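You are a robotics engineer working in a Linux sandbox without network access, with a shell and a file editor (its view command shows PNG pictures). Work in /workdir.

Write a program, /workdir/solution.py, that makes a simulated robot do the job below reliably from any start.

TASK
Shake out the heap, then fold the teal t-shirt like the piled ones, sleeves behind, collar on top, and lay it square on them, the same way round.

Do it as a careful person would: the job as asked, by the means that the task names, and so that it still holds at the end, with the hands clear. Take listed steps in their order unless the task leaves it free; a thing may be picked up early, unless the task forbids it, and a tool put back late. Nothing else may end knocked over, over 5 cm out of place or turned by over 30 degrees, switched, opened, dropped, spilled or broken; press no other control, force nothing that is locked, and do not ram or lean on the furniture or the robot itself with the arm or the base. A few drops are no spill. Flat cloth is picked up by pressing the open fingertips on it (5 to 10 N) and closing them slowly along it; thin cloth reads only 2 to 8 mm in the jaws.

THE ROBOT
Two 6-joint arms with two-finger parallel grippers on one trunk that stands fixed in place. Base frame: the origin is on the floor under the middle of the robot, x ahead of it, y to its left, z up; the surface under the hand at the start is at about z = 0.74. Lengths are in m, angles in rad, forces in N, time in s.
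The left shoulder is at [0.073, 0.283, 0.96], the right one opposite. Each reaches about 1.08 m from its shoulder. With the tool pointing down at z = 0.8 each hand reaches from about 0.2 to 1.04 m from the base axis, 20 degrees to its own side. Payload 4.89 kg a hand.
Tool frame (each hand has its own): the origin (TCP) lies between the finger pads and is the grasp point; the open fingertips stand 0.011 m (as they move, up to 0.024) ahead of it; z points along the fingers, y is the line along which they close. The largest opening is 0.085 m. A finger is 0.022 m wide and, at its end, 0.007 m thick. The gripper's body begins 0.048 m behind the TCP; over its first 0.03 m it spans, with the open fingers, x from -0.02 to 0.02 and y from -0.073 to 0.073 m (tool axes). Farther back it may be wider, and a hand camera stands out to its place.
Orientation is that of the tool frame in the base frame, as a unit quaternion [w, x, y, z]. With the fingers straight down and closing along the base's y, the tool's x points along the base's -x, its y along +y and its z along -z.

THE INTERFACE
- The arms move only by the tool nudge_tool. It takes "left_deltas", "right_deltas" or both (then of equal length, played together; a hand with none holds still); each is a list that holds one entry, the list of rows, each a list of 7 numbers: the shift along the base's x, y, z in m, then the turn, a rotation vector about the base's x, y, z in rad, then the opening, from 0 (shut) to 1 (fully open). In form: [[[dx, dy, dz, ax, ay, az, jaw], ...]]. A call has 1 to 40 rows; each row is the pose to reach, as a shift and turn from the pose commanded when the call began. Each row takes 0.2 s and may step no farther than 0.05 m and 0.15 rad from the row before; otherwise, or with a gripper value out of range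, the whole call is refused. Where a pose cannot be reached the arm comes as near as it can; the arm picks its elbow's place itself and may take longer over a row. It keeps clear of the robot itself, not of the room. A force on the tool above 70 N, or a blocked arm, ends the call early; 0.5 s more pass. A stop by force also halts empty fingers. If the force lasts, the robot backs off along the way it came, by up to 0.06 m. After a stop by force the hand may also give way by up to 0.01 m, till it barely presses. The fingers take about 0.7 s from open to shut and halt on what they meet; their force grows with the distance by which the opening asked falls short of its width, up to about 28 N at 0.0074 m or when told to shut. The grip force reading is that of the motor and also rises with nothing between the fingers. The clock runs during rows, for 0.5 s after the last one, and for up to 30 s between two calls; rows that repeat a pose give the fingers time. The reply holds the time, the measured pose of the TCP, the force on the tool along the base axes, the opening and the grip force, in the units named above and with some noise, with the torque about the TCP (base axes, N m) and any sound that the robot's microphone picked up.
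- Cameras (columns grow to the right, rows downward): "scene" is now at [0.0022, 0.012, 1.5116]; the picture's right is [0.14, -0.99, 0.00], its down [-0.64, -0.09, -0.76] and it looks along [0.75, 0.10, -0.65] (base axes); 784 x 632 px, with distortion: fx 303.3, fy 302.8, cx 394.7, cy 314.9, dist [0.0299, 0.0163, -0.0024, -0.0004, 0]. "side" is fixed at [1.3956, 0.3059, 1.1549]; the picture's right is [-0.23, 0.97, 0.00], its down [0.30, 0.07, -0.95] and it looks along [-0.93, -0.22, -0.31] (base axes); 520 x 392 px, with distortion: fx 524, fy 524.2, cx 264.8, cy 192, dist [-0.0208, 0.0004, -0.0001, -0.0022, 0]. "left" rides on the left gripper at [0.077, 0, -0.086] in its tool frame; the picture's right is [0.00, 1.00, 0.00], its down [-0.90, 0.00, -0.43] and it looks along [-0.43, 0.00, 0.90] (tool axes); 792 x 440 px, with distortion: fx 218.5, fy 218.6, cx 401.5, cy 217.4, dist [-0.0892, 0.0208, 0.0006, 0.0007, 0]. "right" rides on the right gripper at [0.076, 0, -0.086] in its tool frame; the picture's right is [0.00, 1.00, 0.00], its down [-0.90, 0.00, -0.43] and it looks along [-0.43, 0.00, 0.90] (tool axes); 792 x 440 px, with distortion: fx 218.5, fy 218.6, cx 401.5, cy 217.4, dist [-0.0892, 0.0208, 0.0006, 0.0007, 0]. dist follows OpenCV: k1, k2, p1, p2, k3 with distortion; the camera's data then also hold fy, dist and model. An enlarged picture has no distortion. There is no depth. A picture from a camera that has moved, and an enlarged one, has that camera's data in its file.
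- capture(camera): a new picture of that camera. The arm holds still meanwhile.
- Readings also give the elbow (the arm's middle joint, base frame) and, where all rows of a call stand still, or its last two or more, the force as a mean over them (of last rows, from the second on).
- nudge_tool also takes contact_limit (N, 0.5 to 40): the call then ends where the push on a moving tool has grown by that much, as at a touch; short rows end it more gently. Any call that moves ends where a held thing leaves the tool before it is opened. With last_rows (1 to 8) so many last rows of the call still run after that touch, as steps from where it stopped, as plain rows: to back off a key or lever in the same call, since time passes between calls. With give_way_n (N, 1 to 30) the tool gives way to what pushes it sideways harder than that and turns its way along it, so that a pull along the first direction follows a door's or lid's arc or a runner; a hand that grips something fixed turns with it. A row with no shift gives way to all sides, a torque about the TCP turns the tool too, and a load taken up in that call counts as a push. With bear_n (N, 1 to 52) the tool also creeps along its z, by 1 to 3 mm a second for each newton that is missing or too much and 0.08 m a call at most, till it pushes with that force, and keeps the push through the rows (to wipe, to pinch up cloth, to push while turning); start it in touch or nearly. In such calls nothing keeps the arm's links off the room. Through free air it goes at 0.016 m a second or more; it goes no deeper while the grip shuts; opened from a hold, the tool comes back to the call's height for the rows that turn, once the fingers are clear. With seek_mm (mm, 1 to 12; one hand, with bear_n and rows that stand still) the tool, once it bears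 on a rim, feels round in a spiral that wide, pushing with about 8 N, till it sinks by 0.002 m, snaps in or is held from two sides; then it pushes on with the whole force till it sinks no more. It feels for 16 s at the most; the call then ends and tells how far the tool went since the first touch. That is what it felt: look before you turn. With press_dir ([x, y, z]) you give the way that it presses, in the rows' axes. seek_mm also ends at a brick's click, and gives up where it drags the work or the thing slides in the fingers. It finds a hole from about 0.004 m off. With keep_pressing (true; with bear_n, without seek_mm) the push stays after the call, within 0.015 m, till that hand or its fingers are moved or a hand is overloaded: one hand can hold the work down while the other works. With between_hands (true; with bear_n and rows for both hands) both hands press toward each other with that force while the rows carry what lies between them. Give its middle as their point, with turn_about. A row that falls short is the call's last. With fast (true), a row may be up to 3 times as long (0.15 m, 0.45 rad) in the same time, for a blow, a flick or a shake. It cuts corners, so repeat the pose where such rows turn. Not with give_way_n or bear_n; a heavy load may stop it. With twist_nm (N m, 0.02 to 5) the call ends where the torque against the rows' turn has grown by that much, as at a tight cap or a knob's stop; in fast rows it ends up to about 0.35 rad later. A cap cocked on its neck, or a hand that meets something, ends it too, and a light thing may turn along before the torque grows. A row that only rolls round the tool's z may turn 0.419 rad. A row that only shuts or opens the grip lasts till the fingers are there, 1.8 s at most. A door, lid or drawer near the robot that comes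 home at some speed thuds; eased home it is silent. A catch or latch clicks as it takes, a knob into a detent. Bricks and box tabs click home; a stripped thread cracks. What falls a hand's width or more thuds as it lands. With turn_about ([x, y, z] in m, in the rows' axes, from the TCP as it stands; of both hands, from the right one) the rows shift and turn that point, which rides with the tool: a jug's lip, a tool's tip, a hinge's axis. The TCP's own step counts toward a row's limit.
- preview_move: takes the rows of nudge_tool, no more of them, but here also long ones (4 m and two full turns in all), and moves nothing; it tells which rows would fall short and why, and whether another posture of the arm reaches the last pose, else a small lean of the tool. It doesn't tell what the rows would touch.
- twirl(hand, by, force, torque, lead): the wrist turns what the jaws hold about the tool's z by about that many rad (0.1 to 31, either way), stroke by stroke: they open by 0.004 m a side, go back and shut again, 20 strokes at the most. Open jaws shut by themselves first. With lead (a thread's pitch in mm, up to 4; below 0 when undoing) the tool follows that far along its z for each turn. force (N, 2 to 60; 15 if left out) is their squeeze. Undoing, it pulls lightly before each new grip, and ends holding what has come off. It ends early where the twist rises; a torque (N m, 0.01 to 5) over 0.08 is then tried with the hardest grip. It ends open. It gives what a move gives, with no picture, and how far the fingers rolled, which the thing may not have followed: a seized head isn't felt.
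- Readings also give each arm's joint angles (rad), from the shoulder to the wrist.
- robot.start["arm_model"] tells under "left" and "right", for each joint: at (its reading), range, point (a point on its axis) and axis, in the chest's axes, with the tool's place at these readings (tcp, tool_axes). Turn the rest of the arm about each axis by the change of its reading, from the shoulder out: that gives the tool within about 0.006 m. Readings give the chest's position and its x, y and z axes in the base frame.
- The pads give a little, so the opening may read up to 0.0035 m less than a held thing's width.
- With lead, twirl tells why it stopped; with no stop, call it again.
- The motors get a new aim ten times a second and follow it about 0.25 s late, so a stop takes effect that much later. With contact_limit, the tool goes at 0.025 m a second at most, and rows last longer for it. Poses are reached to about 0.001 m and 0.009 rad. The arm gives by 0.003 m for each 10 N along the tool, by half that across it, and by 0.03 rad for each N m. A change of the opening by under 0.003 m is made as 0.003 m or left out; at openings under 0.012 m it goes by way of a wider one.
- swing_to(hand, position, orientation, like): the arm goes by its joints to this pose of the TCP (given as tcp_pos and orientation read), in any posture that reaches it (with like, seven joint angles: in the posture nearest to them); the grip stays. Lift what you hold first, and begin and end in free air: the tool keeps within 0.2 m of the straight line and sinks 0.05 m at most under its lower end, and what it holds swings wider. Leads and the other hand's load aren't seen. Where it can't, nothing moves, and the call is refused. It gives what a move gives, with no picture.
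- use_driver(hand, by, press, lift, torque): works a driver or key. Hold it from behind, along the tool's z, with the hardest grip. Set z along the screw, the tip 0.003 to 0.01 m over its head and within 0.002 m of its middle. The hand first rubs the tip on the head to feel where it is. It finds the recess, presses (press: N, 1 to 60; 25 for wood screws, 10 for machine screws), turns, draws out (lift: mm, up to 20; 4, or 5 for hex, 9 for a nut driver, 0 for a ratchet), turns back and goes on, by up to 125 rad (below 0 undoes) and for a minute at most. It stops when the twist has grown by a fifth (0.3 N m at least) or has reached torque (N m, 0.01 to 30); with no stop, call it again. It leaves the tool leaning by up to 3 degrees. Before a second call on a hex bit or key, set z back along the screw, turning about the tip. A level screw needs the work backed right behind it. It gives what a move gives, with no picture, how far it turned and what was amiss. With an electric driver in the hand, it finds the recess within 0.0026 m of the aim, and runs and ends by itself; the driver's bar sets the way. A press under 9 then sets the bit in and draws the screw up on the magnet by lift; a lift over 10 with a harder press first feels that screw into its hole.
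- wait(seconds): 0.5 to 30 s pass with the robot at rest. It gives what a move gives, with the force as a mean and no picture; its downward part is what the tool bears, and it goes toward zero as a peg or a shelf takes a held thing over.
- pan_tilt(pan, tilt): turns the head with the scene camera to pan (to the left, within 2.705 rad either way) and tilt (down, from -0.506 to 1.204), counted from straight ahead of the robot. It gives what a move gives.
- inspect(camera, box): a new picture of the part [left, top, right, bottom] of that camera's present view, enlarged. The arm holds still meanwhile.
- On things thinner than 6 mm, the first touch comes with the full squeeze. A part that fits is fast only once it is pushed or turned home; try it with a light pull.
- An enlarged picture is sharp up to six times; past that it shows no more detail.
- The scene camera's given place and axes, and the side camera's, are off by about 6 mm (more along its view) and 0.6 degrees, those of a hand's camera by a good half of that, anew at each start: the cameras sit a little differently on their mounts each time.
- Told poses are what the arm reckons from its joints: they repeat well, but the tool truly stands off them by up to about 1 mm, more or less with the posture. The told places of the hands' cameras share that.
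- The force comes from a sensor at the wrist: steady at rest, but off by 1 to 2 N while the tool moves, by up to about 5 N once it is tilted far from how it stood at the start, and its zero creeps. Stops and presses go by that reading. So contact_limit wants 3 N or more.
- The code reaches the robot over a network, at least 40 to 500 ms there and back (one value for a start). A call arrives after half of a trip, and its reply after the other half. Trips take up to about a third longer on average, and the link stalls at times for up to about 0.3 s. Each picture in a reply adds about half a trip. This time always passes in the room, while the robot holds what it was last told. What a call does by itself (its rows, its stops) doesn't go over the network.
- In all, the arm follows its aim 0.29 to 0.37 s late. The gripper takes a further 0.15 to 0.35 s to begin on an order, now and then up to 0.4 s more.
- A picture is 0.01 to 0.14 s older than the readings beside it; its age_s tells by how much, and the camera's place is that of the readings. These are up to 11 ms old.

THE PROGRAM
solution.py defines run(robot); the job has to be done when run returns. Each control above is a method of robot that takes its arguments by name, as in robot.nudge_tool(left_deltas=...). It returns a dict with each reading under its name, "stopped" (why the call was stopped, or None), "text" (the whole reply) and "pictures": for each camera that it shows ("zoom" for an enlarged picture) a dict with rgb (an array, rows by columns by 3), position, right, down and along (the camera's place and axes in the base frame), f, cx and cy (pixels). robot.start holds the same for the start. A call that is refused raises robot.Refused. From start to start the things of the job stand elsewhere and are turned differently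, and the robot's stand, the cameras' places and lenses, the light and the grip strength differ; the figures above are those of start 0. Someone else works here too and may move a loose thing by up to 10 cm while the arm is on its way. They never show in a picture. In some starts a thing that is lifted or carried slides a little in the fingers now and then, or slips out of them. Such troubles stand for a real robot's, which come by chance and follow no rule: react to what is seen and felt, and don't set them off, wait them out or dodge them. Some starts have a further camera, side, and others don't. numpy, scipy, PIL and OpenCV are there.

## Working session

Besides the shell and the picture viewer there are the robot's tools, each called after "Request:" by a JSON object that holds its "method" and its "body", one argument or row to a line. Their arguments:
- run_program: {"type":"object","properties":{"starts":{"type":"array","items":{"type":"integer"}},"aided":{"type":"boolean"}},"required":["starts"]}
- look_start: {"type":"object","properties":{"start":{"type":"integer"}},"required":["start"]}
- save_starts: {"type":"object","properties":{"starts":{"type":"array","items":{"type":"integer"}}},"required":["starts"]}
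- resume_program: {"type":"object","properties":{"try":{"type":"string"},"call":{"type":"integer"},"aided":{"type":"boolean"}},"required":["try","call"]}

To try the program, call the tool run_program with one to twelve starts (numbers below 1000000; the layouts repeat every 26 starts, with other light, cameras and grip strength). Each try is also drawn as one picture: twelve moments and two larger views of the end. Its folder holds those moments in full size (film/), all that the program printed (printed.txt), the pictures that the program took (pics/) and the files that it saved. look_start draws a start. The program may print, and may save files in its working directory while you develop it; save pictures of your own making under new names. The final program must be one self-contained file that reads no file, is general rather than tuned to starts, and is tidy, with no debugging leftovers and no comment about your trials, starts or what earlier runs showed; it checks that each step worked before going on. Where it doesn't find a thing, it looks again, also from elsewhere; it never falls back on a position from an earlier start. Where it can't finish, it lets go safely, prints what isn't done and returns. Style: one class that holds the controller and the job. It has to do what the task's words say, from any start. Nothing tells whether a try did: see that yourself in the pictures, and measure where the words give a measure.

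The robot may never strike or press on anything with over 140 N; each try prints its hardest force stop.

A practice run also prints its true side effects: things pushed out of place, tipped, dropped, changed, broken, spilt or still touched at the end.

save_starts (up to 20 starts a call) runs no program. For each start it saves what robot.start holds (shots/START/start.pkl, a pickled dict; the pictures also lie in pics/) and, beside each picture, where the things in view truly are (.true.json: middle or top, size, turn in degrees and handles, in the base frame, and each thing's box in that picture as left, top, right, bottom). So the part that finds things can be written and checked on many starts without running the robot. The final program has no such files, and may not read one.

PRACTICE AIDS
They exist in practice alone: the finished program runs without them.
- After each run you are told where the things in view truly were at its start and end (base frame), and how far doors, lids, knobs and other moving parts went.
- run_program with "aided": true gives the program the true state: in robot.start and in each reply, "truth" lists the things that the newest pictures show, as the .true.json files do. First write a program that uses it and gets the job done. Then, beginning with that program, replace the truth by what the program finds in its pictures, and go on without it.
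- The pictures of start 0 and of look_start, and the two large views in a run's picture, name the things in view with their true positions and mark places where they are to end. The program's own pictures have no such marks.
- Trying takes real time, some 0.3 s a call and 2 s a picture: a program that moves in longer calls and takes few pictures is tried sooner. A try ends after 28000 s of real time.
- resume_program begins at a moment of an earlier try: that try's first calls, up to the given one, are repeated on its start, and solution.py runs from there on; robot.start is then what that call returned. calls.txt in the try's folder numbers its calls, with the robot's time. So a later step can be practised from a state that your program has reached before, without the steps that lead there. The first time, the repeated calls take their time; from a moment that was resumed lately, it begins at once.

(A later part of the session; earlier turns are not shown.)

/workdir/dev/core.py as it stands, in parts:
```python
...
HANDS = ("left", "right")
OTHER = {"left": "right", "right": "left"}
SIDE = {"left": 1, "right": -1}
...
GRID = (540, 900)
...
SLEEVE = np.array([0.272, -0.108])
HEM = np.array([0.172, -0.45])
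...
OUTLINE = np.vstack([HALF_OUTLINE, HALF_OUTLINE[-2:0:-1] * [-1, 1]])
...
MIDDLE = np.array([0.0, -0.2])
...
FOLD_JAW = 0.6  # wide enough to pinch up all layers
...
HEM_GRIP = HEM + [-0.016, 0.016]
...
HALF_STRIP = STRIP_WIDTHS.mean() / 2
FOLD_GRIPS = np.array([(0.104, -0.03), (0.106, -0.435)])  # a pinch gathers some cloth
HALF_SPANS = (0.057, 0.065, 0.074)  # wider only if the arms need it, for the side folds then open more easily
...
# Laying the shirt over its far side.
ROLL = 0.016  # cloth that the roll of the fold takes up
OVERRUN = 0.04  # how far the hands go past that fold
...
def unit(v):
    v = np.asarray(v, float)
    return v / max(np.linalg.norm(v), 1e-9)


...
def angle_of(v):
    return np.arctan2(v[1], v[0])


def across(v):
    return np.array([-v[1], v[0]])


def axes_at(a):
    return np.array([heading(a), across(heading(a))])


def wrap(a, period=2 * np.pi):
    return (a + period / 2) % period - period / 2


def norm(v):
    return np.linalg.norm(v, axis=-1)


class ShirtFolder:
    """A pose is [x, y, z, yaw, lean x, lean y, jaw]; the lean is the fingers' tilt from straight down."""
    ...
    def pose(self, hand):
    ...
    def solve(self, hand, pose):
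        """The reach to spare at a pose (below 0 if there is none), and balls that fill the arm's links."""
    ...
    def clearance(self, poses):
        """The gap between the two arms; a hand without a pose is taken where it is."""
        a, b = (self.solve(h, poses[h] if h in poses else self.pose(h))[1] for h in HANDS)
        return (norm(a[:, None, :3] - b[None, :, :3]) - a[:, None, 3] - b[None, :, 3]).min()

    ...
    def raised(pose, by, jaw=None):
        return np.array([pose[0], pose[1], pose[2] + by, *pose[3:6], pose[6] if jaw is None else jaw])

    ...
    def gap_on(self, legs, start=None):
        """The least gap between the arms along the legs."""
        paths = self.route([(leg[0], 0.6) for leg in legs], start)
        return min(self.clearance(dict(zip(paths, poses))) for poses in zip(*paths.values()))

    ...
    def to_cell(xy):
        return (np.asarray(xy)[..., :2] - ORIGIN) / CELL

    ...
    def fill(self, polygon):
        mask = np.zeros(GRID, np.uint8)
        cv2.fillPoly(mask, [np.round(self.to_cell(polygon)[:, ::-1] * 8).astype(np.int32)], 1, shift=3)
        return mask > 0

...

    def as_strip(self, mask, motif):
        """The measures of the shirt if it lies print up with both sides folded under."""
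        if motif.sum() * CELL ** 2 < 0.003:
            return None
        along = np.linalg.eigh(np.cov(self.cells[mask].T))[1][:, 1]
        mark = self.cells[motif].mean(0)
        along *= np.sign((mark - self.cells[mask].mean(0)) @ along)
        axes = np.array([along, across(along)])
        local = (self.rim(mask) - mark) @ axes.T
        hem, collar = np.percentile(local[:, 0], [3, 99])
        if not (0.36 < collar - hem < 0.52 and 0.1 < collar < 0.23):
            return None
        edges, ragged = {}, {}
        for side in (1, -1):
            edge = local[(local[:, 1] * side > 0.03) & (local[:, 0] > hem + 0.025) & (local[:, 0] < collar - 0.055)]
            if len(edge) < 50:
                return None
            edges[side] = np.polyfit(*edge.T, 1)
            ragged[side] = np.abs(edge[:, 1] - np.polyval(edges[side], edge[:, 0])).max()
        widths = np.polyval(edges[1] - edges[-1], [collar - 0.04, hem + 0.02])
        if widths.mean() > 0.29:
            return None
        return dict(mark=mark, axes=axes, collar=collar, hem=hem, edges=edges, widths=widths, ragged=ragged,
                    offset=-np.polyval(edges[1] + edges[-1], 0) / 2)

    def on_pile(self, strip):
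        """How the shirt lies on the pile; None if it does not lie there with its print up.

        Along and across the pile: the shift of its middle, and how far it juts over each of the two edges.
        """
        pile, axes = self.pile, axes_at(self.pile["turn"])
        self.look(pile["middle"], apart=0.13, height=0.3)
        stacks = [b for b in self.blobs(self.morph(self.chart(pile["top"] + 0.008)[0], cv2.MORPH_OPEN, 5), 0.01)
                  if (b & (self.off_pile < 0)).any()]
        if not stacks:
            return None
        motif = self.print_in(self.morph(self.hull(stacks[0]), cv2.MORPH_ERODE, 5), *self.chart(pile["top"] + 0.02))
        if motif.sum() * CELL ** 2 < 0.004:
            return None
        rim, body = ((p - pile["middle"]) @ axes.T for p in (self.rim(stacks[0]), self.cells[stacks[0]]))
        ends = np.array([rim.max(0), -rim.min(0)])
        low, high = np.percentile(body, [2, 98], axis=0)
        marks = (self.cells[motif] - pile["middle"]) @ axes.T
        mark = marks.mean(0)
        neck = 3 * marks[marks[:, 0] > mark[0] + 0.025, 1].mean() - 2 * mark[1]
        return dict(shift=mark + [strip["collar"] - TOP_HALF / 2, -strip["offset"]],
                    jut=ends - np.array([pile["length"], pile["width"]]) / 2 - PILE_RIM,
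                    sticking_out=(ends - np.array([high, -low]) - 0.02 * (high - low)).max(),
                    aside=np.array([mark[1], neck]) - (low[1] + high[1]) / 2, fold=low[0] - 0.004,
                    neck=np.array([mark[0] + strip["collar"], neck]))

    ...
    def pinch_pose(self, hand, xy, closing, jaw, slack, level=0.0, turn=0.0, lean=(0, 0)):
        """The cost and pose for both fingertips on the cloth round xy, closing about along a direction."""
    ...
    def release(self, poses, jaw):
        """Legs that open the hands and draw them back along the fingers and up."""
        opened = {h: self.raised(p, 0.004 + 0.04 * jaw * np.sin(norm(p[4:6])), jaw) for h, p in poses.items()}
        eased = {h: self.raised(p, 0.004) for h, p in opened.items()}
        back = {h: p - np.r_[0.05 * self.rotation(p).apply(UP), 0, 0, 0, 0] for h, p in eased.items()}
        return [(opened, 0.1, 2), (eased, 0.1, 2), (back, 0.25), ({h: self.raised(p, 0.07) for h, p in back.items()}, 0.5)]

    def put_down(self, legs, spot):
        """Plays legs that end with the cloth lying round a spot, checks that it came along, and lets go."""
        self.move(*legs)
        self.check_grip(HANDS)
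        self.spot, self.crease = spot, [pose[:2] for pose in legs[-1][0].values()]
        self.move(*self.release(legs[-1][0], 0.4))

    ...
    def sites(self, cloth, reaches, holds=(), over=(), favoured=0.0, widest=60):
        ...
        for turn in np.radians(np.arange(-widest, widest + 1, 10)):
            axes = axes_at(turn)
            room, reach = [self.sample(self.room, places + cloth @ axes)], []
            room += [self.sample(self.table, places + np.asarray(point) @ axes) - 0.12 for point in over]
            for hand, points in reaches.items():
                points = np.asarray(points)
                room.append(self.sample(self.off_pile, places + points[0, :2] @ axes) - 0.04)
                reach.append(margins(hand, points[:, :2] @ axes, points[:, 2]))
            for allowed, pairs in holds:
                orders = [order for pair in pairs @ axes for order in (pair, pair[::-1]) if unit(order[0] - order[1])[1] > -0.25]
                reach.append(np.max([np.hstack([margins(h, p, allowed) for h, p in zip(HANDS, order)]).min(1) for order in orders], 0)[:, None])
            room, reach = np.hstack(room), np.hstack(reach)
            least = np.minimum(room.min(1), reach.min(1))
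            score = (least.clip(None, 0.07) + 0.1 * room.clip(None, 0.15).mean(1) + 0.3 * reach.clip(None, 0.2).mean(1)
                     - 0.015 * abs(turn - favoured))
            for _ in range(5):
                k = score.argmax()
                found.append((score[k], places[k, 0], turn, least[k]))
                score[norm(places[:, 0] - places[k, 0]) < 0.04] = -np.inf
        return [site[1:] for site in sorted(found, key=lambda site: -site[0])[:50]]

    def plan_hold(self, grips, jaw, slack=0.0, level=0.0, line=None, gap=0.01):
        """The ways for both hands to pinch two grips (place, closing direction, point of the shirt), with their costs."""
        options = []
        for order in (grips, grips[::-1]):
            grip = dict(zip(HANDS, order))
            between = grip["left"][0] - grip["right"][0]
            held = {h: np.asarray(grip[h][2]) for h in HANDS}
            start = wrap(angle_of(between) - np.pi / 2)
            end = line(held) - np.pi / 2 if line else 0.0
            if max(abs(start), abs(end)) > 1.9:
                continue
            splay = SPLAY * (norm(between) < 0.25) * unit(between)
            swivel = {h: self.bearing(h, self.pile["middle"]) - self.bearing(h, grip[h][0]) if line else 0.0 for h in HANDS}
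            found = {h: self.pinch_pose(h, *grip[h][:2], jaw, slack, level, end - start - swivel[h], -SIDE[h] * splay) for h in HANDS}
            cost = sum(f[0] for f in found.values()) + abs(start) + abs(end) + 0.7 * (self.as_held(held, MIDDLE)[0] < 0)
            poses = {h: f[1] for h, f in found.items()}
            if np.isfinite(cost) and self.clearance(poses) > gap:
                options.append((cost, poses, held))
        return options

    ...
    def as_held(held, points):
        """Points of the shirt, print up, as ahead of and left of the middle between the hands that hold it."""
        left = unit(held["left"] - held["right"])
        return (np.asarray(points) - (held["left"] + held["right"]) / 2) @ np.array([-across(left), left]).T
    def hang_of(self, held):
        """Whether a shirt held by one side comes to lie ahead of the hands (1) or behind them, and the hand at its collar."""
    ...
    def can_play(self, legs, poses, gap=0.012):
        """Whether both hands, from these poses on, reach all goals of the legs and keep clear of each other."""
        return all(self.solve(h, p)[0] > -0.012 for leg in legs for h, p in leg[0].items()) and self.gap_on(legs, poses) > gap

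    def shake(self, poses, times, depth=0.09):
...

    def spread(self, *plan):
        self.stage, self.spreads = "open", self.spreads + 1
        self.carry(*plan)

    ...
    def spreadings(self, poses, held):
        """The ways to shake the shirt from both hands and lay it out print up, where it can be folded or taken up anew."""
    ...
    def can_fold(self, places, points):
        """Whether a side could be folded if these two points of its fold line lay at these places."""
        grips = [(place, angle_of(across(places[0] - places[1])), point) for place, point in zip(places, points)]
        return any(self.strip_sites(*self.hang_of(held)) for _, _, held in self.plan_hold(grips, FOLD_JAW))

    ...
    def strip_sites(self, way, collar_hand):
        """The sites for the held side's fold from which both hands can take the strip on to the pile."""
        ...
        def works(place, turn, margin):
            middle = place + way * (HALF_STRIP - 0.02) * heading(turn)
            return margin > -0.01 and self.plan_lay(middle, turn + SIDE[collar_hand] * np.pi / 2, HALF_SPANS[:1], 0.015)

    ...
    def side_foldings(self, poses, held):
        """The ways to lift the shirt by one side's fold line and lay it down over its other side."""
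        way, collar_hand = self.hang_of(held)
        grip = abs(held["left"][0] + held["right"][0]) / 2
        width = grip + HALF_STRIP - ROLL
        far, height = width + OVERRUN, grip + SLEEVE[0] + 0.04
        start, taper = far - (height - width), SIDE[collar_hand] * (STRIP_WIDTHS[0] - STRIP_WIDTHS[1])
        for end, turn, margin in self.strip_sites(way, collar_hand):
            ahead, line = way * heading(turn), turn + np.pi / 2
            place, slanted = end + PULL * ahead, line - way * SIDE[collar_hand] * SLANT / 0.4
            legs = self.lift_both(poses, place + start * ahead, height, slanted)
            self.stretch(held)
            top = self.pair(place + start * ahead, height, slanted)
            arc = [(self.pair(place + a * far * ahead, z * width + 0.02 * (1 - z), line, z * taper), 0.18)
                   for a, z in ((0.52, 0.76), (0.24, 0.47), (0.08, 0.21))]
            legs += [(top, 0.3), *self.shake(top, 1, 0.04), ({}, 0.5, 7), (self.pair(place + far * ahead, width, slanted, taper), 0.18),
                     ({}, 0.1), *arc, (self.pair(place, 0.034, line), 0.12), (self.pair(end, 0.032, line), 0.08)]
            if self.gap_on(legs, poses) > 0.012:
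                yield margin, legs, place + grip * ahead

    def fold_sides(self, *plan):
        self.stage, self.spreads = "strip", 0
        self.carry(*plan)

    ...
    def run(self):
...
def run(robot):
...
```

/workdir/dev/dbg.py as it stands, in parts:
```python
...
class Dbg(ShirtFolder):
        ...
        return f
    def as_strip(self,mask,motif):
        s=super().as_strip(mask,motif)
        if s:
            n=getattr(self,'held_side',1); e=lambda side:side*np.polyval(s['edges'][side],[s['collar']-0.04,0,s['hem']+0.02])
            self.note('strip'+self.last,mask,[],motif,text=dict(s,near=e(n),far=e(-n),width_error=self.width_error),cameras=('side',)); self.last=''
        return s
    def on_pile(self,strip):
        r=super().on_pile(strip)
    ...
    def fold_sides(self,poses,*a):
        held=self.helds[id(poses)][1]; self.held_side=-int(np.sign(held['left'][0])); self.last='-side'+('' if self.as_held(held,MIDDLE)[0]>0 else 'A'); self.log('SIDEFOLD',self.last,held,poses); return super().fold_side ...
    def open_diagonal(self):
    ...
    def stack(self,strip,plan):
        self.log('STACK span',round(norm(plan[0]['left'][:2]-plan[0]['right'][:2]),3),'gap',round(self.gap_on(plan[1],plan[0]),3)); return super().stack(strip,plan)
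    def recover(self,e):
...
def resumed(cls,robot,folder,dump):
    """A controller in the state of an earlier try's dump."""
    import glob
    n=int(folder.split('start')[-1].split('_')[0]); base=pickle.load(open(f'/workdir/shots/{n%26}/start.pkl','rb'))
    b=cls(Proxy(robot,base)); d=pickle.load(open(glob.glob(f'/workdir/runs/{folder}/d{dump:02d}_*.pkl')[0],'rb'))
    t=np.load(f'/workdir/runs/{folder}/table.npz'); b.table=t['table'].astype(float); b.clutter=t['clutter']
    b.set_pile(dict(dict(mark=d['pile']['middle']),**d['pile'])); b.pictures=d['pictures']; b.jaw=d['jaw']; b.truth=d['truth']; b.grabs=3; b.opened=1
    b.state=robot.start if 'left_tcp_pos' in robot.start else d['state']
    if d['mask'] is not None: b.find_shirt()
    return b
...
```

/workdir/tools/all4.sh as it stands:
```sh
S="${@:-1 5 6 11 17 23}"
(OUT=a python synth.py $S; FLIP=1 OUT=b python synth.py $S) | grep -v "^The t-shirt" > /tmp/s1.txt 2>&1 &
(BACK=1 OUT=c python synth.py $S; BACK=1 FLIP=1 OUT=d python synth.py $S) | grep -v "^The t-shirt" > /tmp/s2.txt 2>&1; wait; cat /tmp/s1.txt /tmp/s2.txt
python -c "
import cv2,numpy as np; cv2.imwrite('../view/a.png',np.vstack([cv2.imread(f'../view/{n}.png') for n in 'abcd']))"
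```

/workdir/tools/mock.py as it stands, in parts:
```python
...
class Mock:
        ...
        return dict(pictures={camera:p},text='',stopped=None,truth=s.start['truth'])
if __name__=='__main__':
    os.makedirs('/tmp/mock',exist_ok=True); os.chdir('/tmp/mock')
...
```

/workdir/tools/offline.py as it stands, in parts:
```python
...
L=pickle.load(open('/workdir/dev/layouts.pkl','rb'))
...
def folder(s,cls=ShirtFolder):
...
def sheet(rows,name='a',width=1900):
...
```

```bash
cd /workdir/dev; python3 - <<'E'
s=open('core.py').read()
s=s.replace("FOLD_GRIPS = np.array([(0.104, -0.03), (0.106, -0.435)])  # a pinch gathers some cloth","FOLD_GRIPS = np.array([(0.099, -0.03), (0.1, -0.435)])")
s=s.replace("ROLL = 0.016","ROLL = 0.003")
open('core.py','w').write(s)
s=open('dbg.py').read()
i=s.index("    def as_strip("); j=s.index("    def on_pile(")
s=s[:i]+'''    def as_strip(self,mask,motif):
        s=super().as_strip(mask,motif)
        if s:
            n=getattr(self,'held_side',1); e=lambda side:side*np.polyval(s['edges'][side],[s['collar']-0.04,0,s['hem']+0.02])
            self.note('strip'+self.last,mask,[],motif,text=dict(s,near=e(n),far=e(-n))); self.last=''
        return s
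'''+s[j:]
i=s.index("    def spread("); j=s.index("    def fold_sides(")
s=s[:i]+'''    def kind_of(self,held):
        a,b=held.values()
        k='hem' if max(a[1],b[1])<-0.3 else 'sh%d'%round(50*abs(a[0]-b[0])) if min(a[1],b[1])>-0.3 else 'sp' if self.stage=='open' else 'undo'
        return k+('' if self.as_held(held,MIDDLE)[0]>0 else 'A')
    def carry(self,poses,legs,spot):
        held=self.helds[id(poses)][1]; e=legs[-1][0]; a=lambda p:round(np.degrees(wrap(angle_of(p['left']-p['right'])-np.pi/2)))
        self.log('CARRY',self.last,'from',a(poses),'to',a(e),'end',np.round((e['left']+e['right'])[:2]/2,2),'swing',any(l[1]==0.74 for l in legs),held)
        return super().carry(poses,legs,spot)
    def spread(self,poses,*a):
        held=self.helds[id(poses)][1]; self.last='-'+self.kind_of(held); self.log('SPREAD',self.last); return super().spread(poses,*a)
    def plan_take_off(self,lie):
        r=super().plan_take_off(lie); self.last='-off'; self.log('TAKEOFF',bool(r)); return r
    def spread_grips(self,*a):
        g=super().spread_grips(*a); self.log('GRIPS',{k[0][0]+str(k[1]):(round(v[1],2),round(float(v[0][2][0]),2)) for k,v in g.items()}); return g
'''+s[j:]
s=s.replace("self.log('SIDEFOLD',self.last,held,poses)","self.log('SIDEFOLD',self.last)").replace("b.grabs=3; b.opened=1","b.stage='open'")
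s=s.replace("self.log('STACK span'","self.last='-stack'; self.log('STACK span'")
open('dbg.py','w').write(s)
E
cd ../tools; cat > synth.py <<'E'
"""Runs the stages on ideal cloth shapes; reports reach and clearance along all paths."""
from offline import *
from mock import Mock
import traceback, core
sys.path.insert(0,'/workdir')
Base=ShirtFolder
if os.environ.get('EXP'):
    import solution; Base=solution.Exp
def rigid(src,dst):
    a=angle_of(dst[1]-dst[0])-angle_of(src[1]-src[0]); R=axes_at(a)
    return lambda p:(np.asarray(p)-src.mean(0))@R+dst.mean(0)
VASE=np.array([(-0.018,-0.095),(0.018,-0.095),(0.04,-0.16),(0.04,-0.215),(-0.04,-0.215),(-0.04,-0.16)])
w=HALF_STRIP; STRIP=[(w-.003,-0.017),(0.05,0.01),(-0.05,0.01),(-w+.003,-0.017),(-w-.003,-0.45),(w+.003,-0.45)]
class S(Base):
    def log(s,*a): pass
    def note(s,*a,**k): pass
    def call(s,*a,**k): return ShirtFolder.call(s,*a,**k)
    def photo(s,c): return None
    def track_pile(s): pass
    def restart(s,*a): s.out.append('RESTART'); s.FLIP=-s.FLIP; return super().restart(*a)
    def pull_off_pile(s): s.out.append('PULL'); s.st='heap'; return super().pull_off_pile()
    def measure_pile(s,*a): s.look(s.pile['middle'],apart=0.13,height=0.3)
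    def on_pile(s,strip): s.look(s.pile['middle'],apart=0.13,height=0.33); s.nlay=getattr(s,'nlay',0)+1; return dict(shift=np.zeros(2),jut=np.zeros((2,2)),sticking_out=0.1*(s.nlay<=int(os.environ.get('BAD',0))),aside=np.zeros(2),fold=-0.11,neck=np.array([0.125,0]))
    def recover(s,e): s.out.append('TROUBLE '+str(sys.exc_info()[1])); raise KeyError
    def is_flat(s,fit): return super().is_flat(fit) and (s.spreads>=int(os.environ.get('NS',0)))
    def route(s,legs,start=None):
        if sys._getframe(1).f_code.co_name!='move': return super().route(legs,start)
        paths=super().route(legs); n=max(map(len,paths.values()))
        sp=min(s.solve(h,p)[0] for h,ps in paths.items() for p in ps); cl=min(s.clearance({h:paths[h][k] for h in paths}) for k in range(n))
        f=sys._getframe(2); f=f.f_back if f.f_code.co_name in('put_down',) else f
        if sp<-0.012 or cl<0.01: s.out.append(f'<<{f.f_code.co_name} reach {sp:.3f} clear {cl:.3f} L{sys._getframe(2).f_lineno}>>')
        return paths
    def find_shirt(s):
        mo=np.zeros(GRID,bool)
        if s.st=='heap': m=norm(s.cells-s.heap)<0.09
        elif s.st=='line': m=s.fill(s.line); s.drawn.append(([s.line],(120,120,120)))
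        else: m=np.any([s.fill(p) for p in s.polys],0); mo=s.fill(s.vase) if s.vase is not None else mo; s.drawn.append((s.polys,s.col))
        m=m&(s.table>0)&(s.off_pile>0.015); s.spot=s.cells[m].mean(0); return m,mo
    def look(s,spot,hands=HANDS,*a,**k):
        if len(hands)==1:
            p=s.pose(OTHER[hands[0]])[:2]; d=unit(spot-p); l=0.3 if s.st=='heap' else 0.53; s.st='line'
            s.line=np.array([p+across(d)*0.02,p+d*(l-0.1)+across(d)*0.06,p+d*l,p+d*(l-0.1)-across(d)*0.06,p-across(d)*0.02])
        super().look(spot,hands,*a,**k)
    def put_down(s,legs,*a):
        s.end=np.array([legs[-1][0][h][:2] for h in HANDS if h in legs[-1][0]]); super().put_down(legs,*a)
    def open_diagonal(s):
        r=super().open_diagonal(); s.st='flat'; s.out.append('diag'); s.col=(255,0,255)
        if os.environ.get('TEE'):
            for m in(1,-1):
                T=rigid(np.array([(m*0.25,-0.115),(-m*0.25,-0.115)]),s.end); n=across(unit(s.end[0]-s.end[1]))
                if (T(MIDDLE)-s.end[0])@n>0: break
            s.polys=[T(np.c_[OUTLINE[:,0],np.minimum(OUTLINE[:,1],-0.1)])]; s.vase=None if s.BACK else T(VASE); return
        for m in(1,-1):
            O=OUTLINE*[m,1]; src=np.array([HEM*[-m,1]+[m*0.018,0.018],SLEEVE*[m,1]-[m*0.02,0.01]]); H=s.end[::s.FLIP]; T=rigid(src,H); P=T(O)
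            n=across(unit(s.end[0]-s.end[1]))
            if (T(SLEEVE*[-m,1])-H[0])@n>0: break
        side=(P-H[0])@n; s.polys=[P-np.minimum(side,0)[:,None]*n,P-2*np.minimum(side,0)[:,None]*n]
        s.vase=None if s.BACK else T(VASE); return r
    def put(s,held,poly):
        T=rigid(np.array([held[h] for h in HANDS]),s.end); s.polys=[T(poly)]; s.vase=T(VASE)
    def plan_hold(s,*a,**k):
        r=super().plan_hold(*a,**k)
        for c,p,h in r: s.helds[id(p)]=(p,h)
        return r
    def carry(s,poses,legs,spot):
        held=s.helds[id(poses)][1]; super().carry(poses,legs,spot); a,b=held.values(); e=legs[-1][0]; an=lambda p:round(np.degrees(wrap(angle_of(p['left']-p['right'])-np.pi/2)))
        if s.stage=='strip': k='FOLD'; s.put(held,STRIP); s.col=(255,255,0)
        elif s.stage=='spoilt':
            if a[1]<-0.15: s.out.append('lay%.3f/%.3f'%(norm(poses['left'][:2]-poses['right'][:2]),s.gap_on(legs,poses))+'~'*any(l[1]==0.74 for l in legs)); return
            k='off'; s.put(held,STRIP); s.col=(255,128,0)
        elif max(a[1],b[1])<-0.3: k='hem'; s.put(held,OUTLINE); s.col=(0,200,0)
        elif min(a[1],b[1])>-0.3: k='sh'; s.put(held,OUTLINE.clip([-.195,-1],[.195,1])); s.col=(0,0,255)
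        else:
            n=np.sign(a[0]); lim=0.195 if abs(a[0])>0.13 else 0.1; k='sp' if lim>0.15 else 'undo'; s.put(held,np.c_[n*np.minimum(n*OUTLINE[:,0],lim),OUTLINE[:,1]]); s.col=(255,0,0) if k=='undo' else (0,255,255)
        s.out.append(k+'A'*int(s.as_held(held,MIDDLE)[0]<0)+f'({an(poses)},{an(e)})'+'~'*any(l[1]==0.74 for l in legs))
S.BACK=bool(os.environ.get('BACK')); S.FLIP=-1 if os.environ.get('FLIP') else 1
if __name__=='__main__':
  ims=[]; core.TIME_ALLOWED=300
  for n in map(int,sys.argv[1:] or range(26)):
    b=folder(n,S); b.st='heap'; b.robot=Mock(n); b.troubles=(RuntimeError,Mock.Refused); b.heap=b.spot=L[n]['heap']; b.out=[]; b.drawn=[]; b.helds={}; t0=time.time()
    try: b.run()
    except KeyError: pass
    except Exception: traceback.print_exc()
    print(n,round(b.state['clock']),f'cpu{time.time()-t0:.0f}',' '.join(b.out)[:700],flush=True)
    im=np.full((*GRID,3),40,np.uint8); im[b.table>0]=(190,160,120); im[b.off_pile<0]=(40,130,120)
    for polys,col in b.drawn: cv2.polylines(im,[np.round(b.to_cell(p)[:,::-1]).astype(np.int32) for p in polys],True,col,3)
    im=cv2.resize(np.ascontiguousarray(im[440::-1,800:100:-1]),None,fx=0.45,fy=0.45,interpolation=cv2.INTER_AREA); cv2.putText(im,str(n),(3,15),0,.6,(255,255,255),2); ims.append(im)
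  sheet([ims],os.environ.get('OUT','a'))
E
sed -i 's/python synth/python3 synth/g; s/^python -c/python3 -c/' all4.sh; time bash all4.sh 0 1 5 6 11 23 2>&1 | cut -c1-300; S="0 1 5 6 11 23"; grep -n 'S=' all4.sh
```

```text
0 92 cpu3 diag sh(38,-10) FOLD(80,0) lay0.121/0.013
1 93 cpu3 diag sh(38,-40) FOLD(50,-10) <<pinch reach 0.001 clear 0.009 L749>> <<put_down reach 0.007 clear 0.009 L792>> lay0.134/0.009
Not done: the t-shirt does not lie folded on the pile (the time is up).
5 317 cpu28 diag <<put_down reach 0.100 clear -0.007 L795>> sh(38,-10) hemA(-10,-10) hemA(-10,-10) hemA(-10,-10) hemA(-10,-10) hemA(-10,-10) RESTART diag <<put_down reach 0.100 clear -0.007 L795>> sh(-38,-10) hemA(-10,-10) hemA(-10,-10) hemA(-10,-10) hemA(-10,-10) hemA(-10,-10) RESTART diag <<put_do
6 94 cpu2 diag sh(38,-50) FOLD(40,-20) lay0.118/0.034
11 94 cpu2 diag sh(36,-50) FOLD(40,-20) <<pinch reach 0.002 clear 0.006 L749>> <<pinch reach 0.010 clear 0.005 L756>> lay0.117/0.029
23 124 cpu7 diag RESTART diag sp(44,30) FOLD(26,-20) lay0.121/0.025~
(198, 1890, 3)
0 92 cpu4 diag sh(-38,-10) FOLD(80,0) lay0.121/0.013
1 92 cpu3 diag sh(-38,-40) FOLD(50,-10) <<pinch reach 0.001 clear 0.009 L749>> <<put_down reach 0.007 clear 0.009 L792>> lay0.134/0.009
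Not done: the t-shirt does not lie folded on the pile (the time is up).
5 317 cpu26 diag <<put_down reach 0.100 clear -0.007 L795>> sh(-38,-10) hemA(-10,-10) hemA(-10,-10) hemA(-10,-10) hemA(-10,-10) hemA(-10,-10) RESTART diag <<put_down reach 0.100 clear -0.007 L795>> sh(38,-10) hemA(-10,-10) hemA(-10,-10) hemA(-10,-10) hemA(-10,-10) hemA(-10,-10) RESTART diag <<put_do
6 92 cpu2 diag sh(-38,-50) FOLD(40,-20) lay0.118/0.034
11 92 cpu2 diag sh(-38,-50) FOLD(40,-20) <<pinch reach 0.002 clear 0.006 L749>> <<pinch reach 0.010 clear 0.005 L756>> lay0.117/0.029
23 97 cpu5 diag sp(44,30) FOLD(26,-20) lay0.121/0.025~
(198, 1890, 3)
0 106 cpu5 diag shA(38,0) hem(0,0) FOLD(90,10) lay0.122/0.031
1 87 cpu2 diag shA(38,-30) FOLD(60,30) lay0.122/0.024
5 92 cpu4 diag shA(38,-30) FOLD(60,20) lay0.122/0.036
6 89 cpu2 diag shA(38,-40) FOLD(50,20) lay0.122/0.011
11 89 cpu2 diag shA(36,-40) FOLD(50,30) lay0.122/0.022
23 124 cpu9 diag RESTART diag spA(44,20) FOLD(24,-20) lay0.121/0.025~
(198, 1890, 3)
0 106 cpu5 diag shA(-38,0) hem(0,0) FOLD(90,10) lay0.122/0.031
1 86 cpu2 diag shA(-38,-30) FOLD(60,30) lay0.122/0.024
5 91 cpu4 diag shA(-38,-30) FOLD(60,20) lay0.122/0.036
6 88 cpu2 diag shA(-38,-40) FOLD(50,20) lay0.122/0.011
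11 88 cpu2 diag shA(-38,-40) FOLD(50,30) lay0.122/0.022
23 97 cpu7 diag spA(44,20) FOLD(24,-20) lay0.121/0.025~
(198, 1890, 3)
1:S="${@:-1 5 6 11 17 23}"
real	1m30.169s
user	2m16.352s
sys	0m0.889s
```

```bash
cd /workdir/dev; python3 - <<'E'
s=open('core.py').read()
def rep(a,b,cnt=1):
    global s
    assert s.count(a)>=1,a
    s=s.replace(a,b,cnt)
rep('''            for allowed, pairs in holds:
''','''            askew = 0.015 * abs(turn - favoured)
            for allowed, pairs in holds:
                askew += 0.015 * wrap(angle_of(across(pairs[0, 0] - pairs[0, 1])) + turn, np.pi) ** 2
''')
rep('''            score = (least.clip(None, 0.07) + 0.1 * room.clip(None, 0.15).mean(1) + 0.3 * reach.clip(None, 0.2).mean(1)
                     - 0.015 * abs(turn - favoured))
''','''            score = least.clip(None, 0.07) + 0.1 * room.clip(None, 0.15).mean(1) + 0.3 * reach.clip(None, 0.2).mean(1) - askew
''')
rep('''        """Whether both hands, from these poses on, reach all goals of the legs and keep clear of each other."""
        return all(self.solve(h, p)[0] > -0.012 for leg in legs for h, p in leg[0].items()) and self.gap_on(legs, poses) > gap
''','''        """Whether both hands, from these poses on, reach all goals of the legs and keep clear of each other till they have let go."""
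        return (all(self.solve(h, p)[0] > -0.012 for leg in legs for h, p in leg[0].items())
                and self.gap_on([*legs, *self.release(legs[-1][0], 0.4)], poses) > gap)
''')
rep('''        return any(self.strip_sites(*self.hang_of(held)) for _, _, held in self.plan_hold(grips, FOLD_JAW))''',
'''        return any(any(self.side_foldings(poses, held)) for _, poses, held in self.plan_hold(grips, FOLD_JAW, gap=0.035))''')
rep('''            if np.isfinite(cost) and self.clearance(poses) > gap:
                options.append((cost, poses, held))''','''            if np.isfinite(cost):
                clearance = min(self.clearance({h: self.raised(p, by) for h, p in poses.items()}) for by in (0, 0.08))
                if clearance > gap:
                    options.append((cost - 20 * min(clearance, 0.05), poses, held))''')
rep('''            if self.gap_on(legs, poses) > 0.012:
                yield margin, legs, place + grip * ahead''','''            if self.can_play(legs, poses):
                yield margin, legs, place + grip * ahead''')
rep("HALF_SPANS[:1], 0.015)","HALF_SPANS[:1], 0.018)")
open('core.py','w').write(s)
E
cd ../tools; time bash all4.sh 0 1 5 6 11 23 2>&1 | cut -c1-300
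```

```text
0 91 cpu3 diag sh(38,-60) FOLD(30,-10) lay0.121/0.018
1 93 cpu3 diag sh(38,-40) FOLD(50,-10) <<pinch reach 0.001 clear 0.009 L749>> <<put_down reach 0.007 clear 0.009 L792>> lay0.134/0.009
5 91 cpu5 diag sp(-55,-20) FOLD(-16,20) lay0.122/0.036
6 94 cpu2 diag sh(38,-50) FOLD(40,-20) lay0.118/0.034
11 94 cpu3 diag sh(36,-50) FOLD(40,-20) <<pinch reach 0.002 clear 0.006 L749>> <<pinch reach 0.010 clear 0.005 L756>> lay0.117/0.029
23 124 cpu8 diag RESTART diag sp(44,20)~ FOLD(16,-20) lay0.121/0.025~
(198, 1890, 3)
0 90 cpu3 diag sh(-38,-60) FOLD(30,-10) lay0.121/0.018
1 92 cpu3 diag sh(-38,-40) FOLD(50,-10) <<pinch reach 0.001 clear 0.009 L749>> <<put_down reach 0.007 clear 0.009 L792>> lay0.134/0.009
5 117 cpu7 diag RESTART diag sp(-55,-20) FOLD(-16,20) lay0.122/0.036
6 92 cpu2 diag sh(-38,-50) FOLD(40,-20) lay0.118/0.034
11 92 cpu3 diag sh(-38,-50) FOLD(40,-20) <<pinch reach 0.002 clear 0.006 L749>> <<pinch reach 0.010 clear 0.005 L756>> lay0.117/0.029
23 97 cpu6 diag sp(44,20)~ FOLD(16,-20) lay0.121/0.025~
(198, 1890, 3)
0 91 cpu3 diag <<put_down reach -0.013 clear 0.237 L795>> shA(38,-10) FOLD(80,10) lay0.122/0.031
1 87 cpu3 diag shA(38,-40) FOLD(50,30) lay0.122/0.024
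5 92 cpu4 diag shA(38,-30) FOLD(60,20) lay0.122/0.036
6 89 cpu3 diag shA(38,-40) FOLD(50,30) lay0.122/0.028
11 89 cpu3 diag shA(36,-40) FOLD(50,30) lay0.122/0.022
23 124 cpu10 diag RESTART diag spA(44,20) FOLD(24,-20) lay0.121/0.025~
(198, 1890, 3)
0 91 cpu3 diag <<put_down reach -0.013 clear 0.237 L795>> shA(-38,-10) FOLD(80,10) lay0.122/0.031
1 86 cpu2 diag shA(-38,-40) FOLD(50,30) lay0.122/0.024
5 91 cpu4 diag shA(-38,-30) FOLD(60,20) lay0.122/0.036
6 88 cpu3 diag shA(-38,-40) FOLD(50,30) lay0.122/0.028
11 88 cpu3 diag shA(-38,-40) FOLD(50,30) lay0.122/0.022
23 97 cpu8 diag spA(44,20) FOLD(24,-20) lay0.121/0.025~
(198, 1890, 3)
real	0m51.451s
user	1m38.353s
sys	0m0.808s
```

View /workdir/view/a.png

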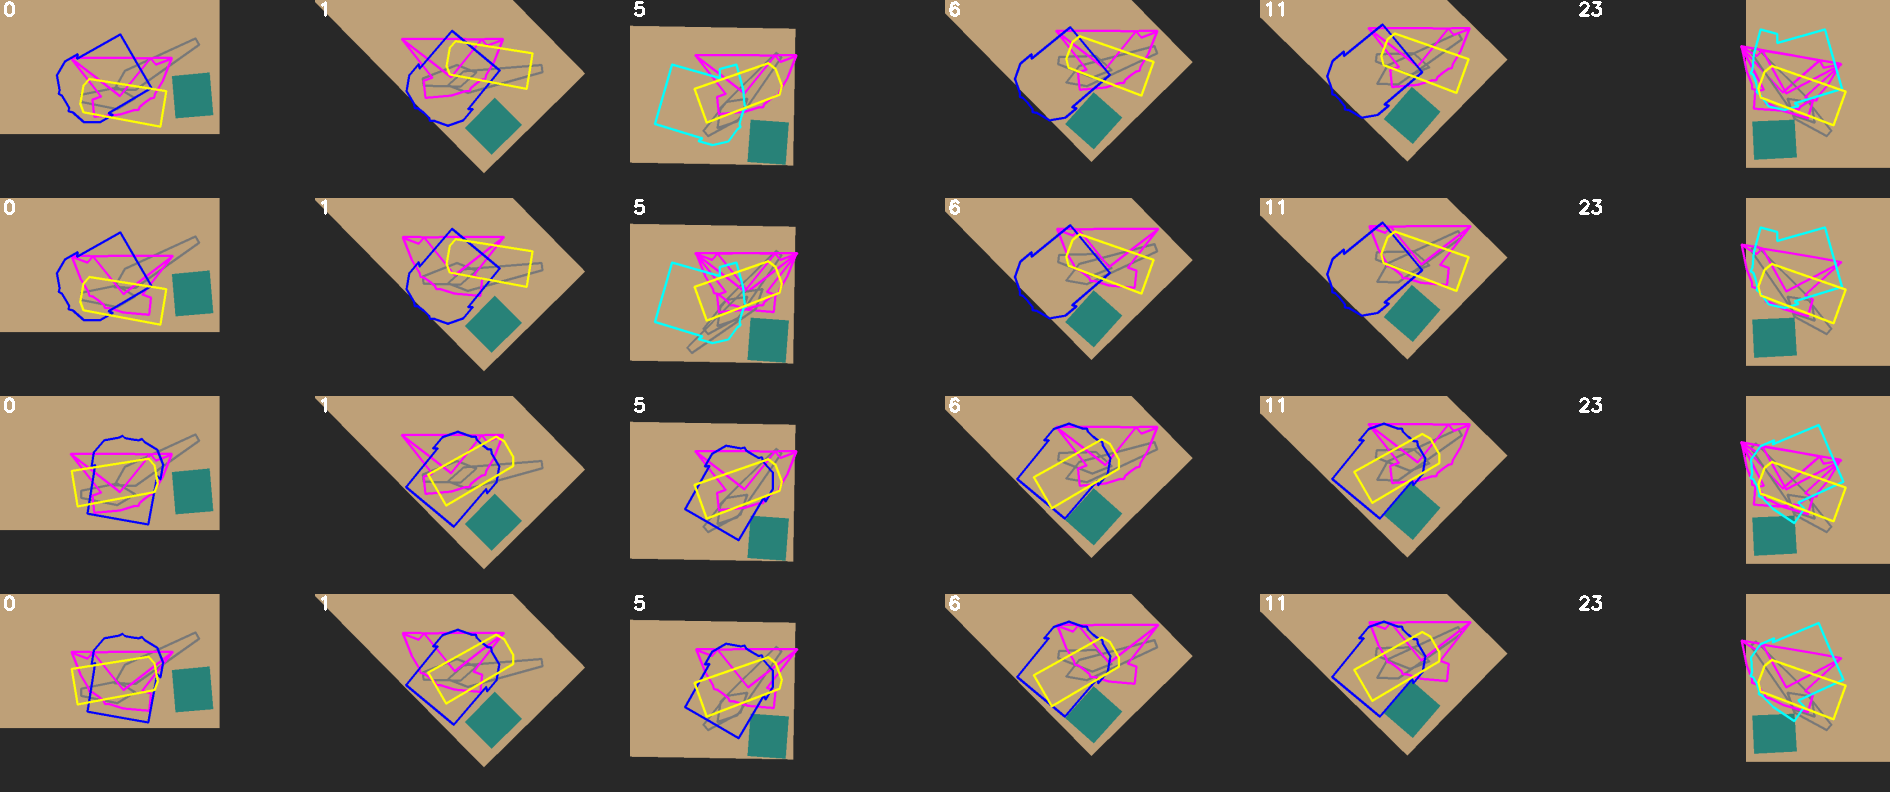

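```bash
cd /workdir/tools; cat > t_why.py <<'E'
from offline import *
# best sites for each kind of hold in a layout
import collections
K={'sh':[(-.18,-.066),(.18,-.066)],'hem':[HEM_GRIP*[-1,1],HEM_GRIP],'spL':[(-.18,-.066),HEM_GRIP*[-1,1]],'spR':[(.18,-.066),HEM_GRIP]}
class W(ShirtFolder):
    def sites(s,*a,**k):
        r=super().sites(*a,**k)
        if k.get('widest'): s.last=r; s.cf=0; s.cp=[]
        return r
    def can_fold(s,*a):
        r=super().can_fold(*a); s.cf+=r; return r
for n in map(int,sys.argv[1:]):
    b=folder(n,W); print('layout',n,'strip sites',{k:len(b.strip_sites(*k)) for k in [(1,'left'),(1,'right'),(-1,'left'),(-1,'right')]})
    for k,pts in K.items():
        for o in (pts,pts[::-1]):
            held=dict(zip(HANDS,map(np.array,o))); half=norm(held['left']-held['right'])/2
            c=np.array([0.72,-0.2 if n==23 else 0.0])
            poses={h:b.pinch_pose(h,c+[0,SIDE[h]*half],np.pi/2,0.35,1.0)[1] for h in HANDS}
            t=time.time(); r=next(b.spreadings(poses,held),None)
            print('  ',k,int(b.hang_of(held)[0]),'top',[(int(np.degrees(t)),int(m*1000)) for p,t,m in b.last[:6]],'canfold',b.cf,'->',r and (round(r[0],3),np.round(r[2],2)),f'{time.time()-t:.1f}s')
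E
python3 t_why.py 1 5 6 23 9
```

```text
layout 1 strip sites {(1, 'left'): 6, (1, 'right'): 6, (-1, 'left'): 6, (-1, 'right'): 6}
   sh -1 top [(-40, 16), (-29, 14), (-50, 9), (-40, 5), (-40, 2), (50, 9)] canfold 1 -> (0.02, array([0.73, 0.14])) 0.3s
   sh 1 top [(-40, 11), (-50, 7), (-29, 0), (-50, 2), (-59, 2), (50, 0)] canfold 1 -> (0.015, array([0.78, 0.13])) 0.4s
   hem 1 top [(-40, 9), (-50, 0), (50, 4), (-29, -5), (-40, -4), (-50, -11)] canfold 1 -> (0.007, array([0.75, 0.13])) 0.5s
   hem -1 top [(-29, 1), (-40, -1), (-59, -1), (-50, -5), (-20, -5), (-29, -12)] canfold 1 -> (0.005, array([0.77, 0.13])) 0.4s
   spL 1 top [(0, 17), (-10, 21), (10, 17), (10, 18), (0, 12), (0, 12)] canfold 1 -> (0.009, array([0.88, 0.  ])) 0.6s
   spL -1 top [(-10, 21), (0, 8), (-20, 16), (10, 8), (10, 9), (-10, 7)] canfold 1 -> (0.026, array([0.79, 0.14])) 0.3s
   spR -1 top [(-10, 20), (0, 16), (0, 14), (0, 11), (0, 9), (10, 9)] canfold 1 -> (0.025, array([0.8 , 0.15])) 0.4s
   spR 1 top [(0, 19), (0, 16), (-10, 18), (-20, 19), (10, 9), (0, 6)] canfold 1 -> (0.009, array([ 0.88, -0.08])) 0.6s
layout 5 strip sites {(1, 'left'): 0, (1, 'right'): 6, (-1, 'left'): 0, (-1, 'right'): 6}
   sh -1 top [(-59, 52), (-10, 50), (-50, 39), (-50, 36), (-10, 36), (-10, 36)] canfold 15 -> (0.005, array([0.65, 0.35])) 2.1s
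   sh 1 top [(-59, 54), (-50, 42), (-59, 44), (-50, 38), (-70, 48), (-50, 35)] canfold 0 -> None 1.0s
   hem 1 top [(-59, 46), (-50, 39), (-50, 36), (-59, 40), (-10, 36), (-40, 23)] canfold 1 -> (0.051, array([0.74, 0.32])) 0.3s
   hem -1 top [(-50, 40), (-50, 35), (-59, 38), (-50, 29), (-40, 24), (-59, 26)] canfold 0 -> None 0.8s
   spL 1 top [(-20, 64), (-10, 58), (-20, 60), (-10, 56), (-20, 55), (-29, 58)] canfold 0 -> None 0.7s
   spL -1 top [(-29, 48), (-20, 37), (-29, 43), (-40, 50), (-40, 49), (-29, 36)] canfold 9 -> (0.026, array([0.75, 0.35])) 1.8s
   spR -1 top [(-29, 60), (-10, 40), (-20, 45), (-29, 54), (-29, 53), (-20, 43)] canfold 0 -> None 0.9s
   spR 1 top [(-20, 53), (-20, 52), (-29, 54), (-29, 53), (-10, 39), (-29, 46)] canfold 1 -> (0.055, array([0.65, 0.5 ])) 0.4s
layout 6 strip sites {(1, 'left'): 6, (1, 'right'): 4, (-1, 'left'): 6, (-1, 'right'): 1}
   sh -1 top [(-40, 1), (-50, -2), (-50, -7), (40, -11), (-40, -16), (-40, -20)] canfold 1 -> (0.005, array([0.77, 0.25])) 0.3s
   sh 1 top [(-50, -3), (-59, -7), (-50, -12), (-40, -16), (-70, -7), (80, -2)] canfold 1 -> (-0.001, array([0.8 , 0.24])) 0.4s
   hem 1 top [(-40, -6), (-50, -8), (-50, -12), (-40, -23), (-59, -18), (40, -26)] canfold 1 -> (-0.009, array([0.79, 0.25])) 0.6s
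   hem -1 top [(-40, -15), (-50, -14), (-59, -10), (-70, -7), (-50, -25), (-80, -10)] canfold 4 -> (-0.012, array([0.82, 0.23])) 0.8s
   spL 1 top [(0, 9), (0, 0), (0, -7), (-10, -4), (-10, -4), (0, -7)] canfold 1 -> (-0.002, array([0.9 , 0.06])) 0.6s
   spL -1 top [(0, 4), (0, 2), (0, 0), (-10, -6), (-10, -8), (10, -8)] canfold 1 -> (0.008, array([ 0.82, -0.02])) 0.4s
   spR -1 top [(-10, -2), (0, -5), (-10, -4), (0, -9), (-10, -9), (0, -12)] canfold 1 -> (0.001, array([0.82, 0.09])) 0.4s
   spR 1 top [(0, 9), (-10, 5), (0, 2), (0, -1), (-10, 1), (-10, -1)] canfold 1 -> (-0.002, array([ 0.9 , -0.03])) 0.7s
layout 23 strip sites {(1, 'left'): 6, (1, 'right'): 0, (-1, 'left'): 4, (-1, 'right'): 0}
   sh -1 top [(59, 27), (10, 21), (50, 14), (50, 13), (50, 13), (59, 17)] canfold 11 -> None 3.0s
   sh 1 top [(59, 21), (50, 14), (59, 20), (59, 16), (50, 11), (59, 9)] canfold 0 -> None 0.9s
   hem 1 top [(59, 25), (50, 16), (50, 15), (50, 11), (59, 14), (50, 6)] canfold 1 -> (0.029, array([ 0.76, -0.34])) 0.4s
   hem -1 top [(50, 10), (59, 12), (40, 2), (40, 0), (50, -1), (50, 0)] canfold 0 -> None 0.8s
   spL 1 top [(20, 17), (20, 19), (10, 8), (29, 21), (29, 20), (10, 16)] canfold 1 -> (0.009, array([ 0.84, -0.32])) 0.7s
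   spL -1 top [(20, 26), (10, 21), (20, 23), (0, 7), (29, 26), (29, 26)] canfold 0 -> None 0.8s
   spR -1 top [(20, 16), (10, 3), (29, 18), (20, 8), (29, 18), (29, 13)] canfold 1 -> (0.02, array([ 0.77, -0.34])) 0.4s
   spR 1 top [(10, 21), (10, 27), (20, 28), (20, 29), (0, 13), (20, 21)] canfold 0 -> None 0.9s
layout 9 strip sites {(1, 'left'): 6, (1, 'right'): 6, (-1, 'left'): 6, (-1, 'right'): 6}
   sh -1 top [(-10, 22), (-10, 21), (0, 25), (10, 19), (0, 24), (0, 25)] canfold 1 -> (0.027, array([ 0.73, -0.1 ])) 0.4s
   sh 1 top [(-90, 54), (90, 54), (-90, 53), (0, 28), (80, 40), (90, 50)] canfold 4 -> (0.033, array([0.78, 0.12])) 1.0s
   hem 1 top [(80, 61), (-90, 69), (-80, 55), (80, 54), (-90, 62), (80, 51)] canfold 1 -> (0.052, array([ 0.76, -0.04])) 0.5s
   hem -1 top [(20, 13), (-29, 10), (-59, 21), (-20, 11), (-40, 9), (-50, 15)] canfold 1 -> (0.017, array([ 0.77, -0.08])) 0.3s
   spL 1 top [(0, 81), (0, 75), (0, 71), (0, 69), (-10, 69), (-10, 68)] canfold 1 -> (0.077, array([0.82, 0.04])) 0.5s
   spL -1 top [(0, 69), (0, 66), (10, 64), (0, 57), (10, 55), (0, 52)] canfold 1 -> (0.073, array([ 0.75, -0.02])) 0.3s
   spR -1 top [(-10, 65), (0, 61), (0, 60), (-10, 62), (-10, 61), (0, 57)] canfold 1 -> (0.069, array([0.76, 0.15])) 0.4s
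   spR 1 top [(0, 71), (0, 70), (0, 73), (-10, 69), (-10, 67), (0, 64)] canfold 1 -> (0.071, array([0.81, 0.  ])) 0.5s
```

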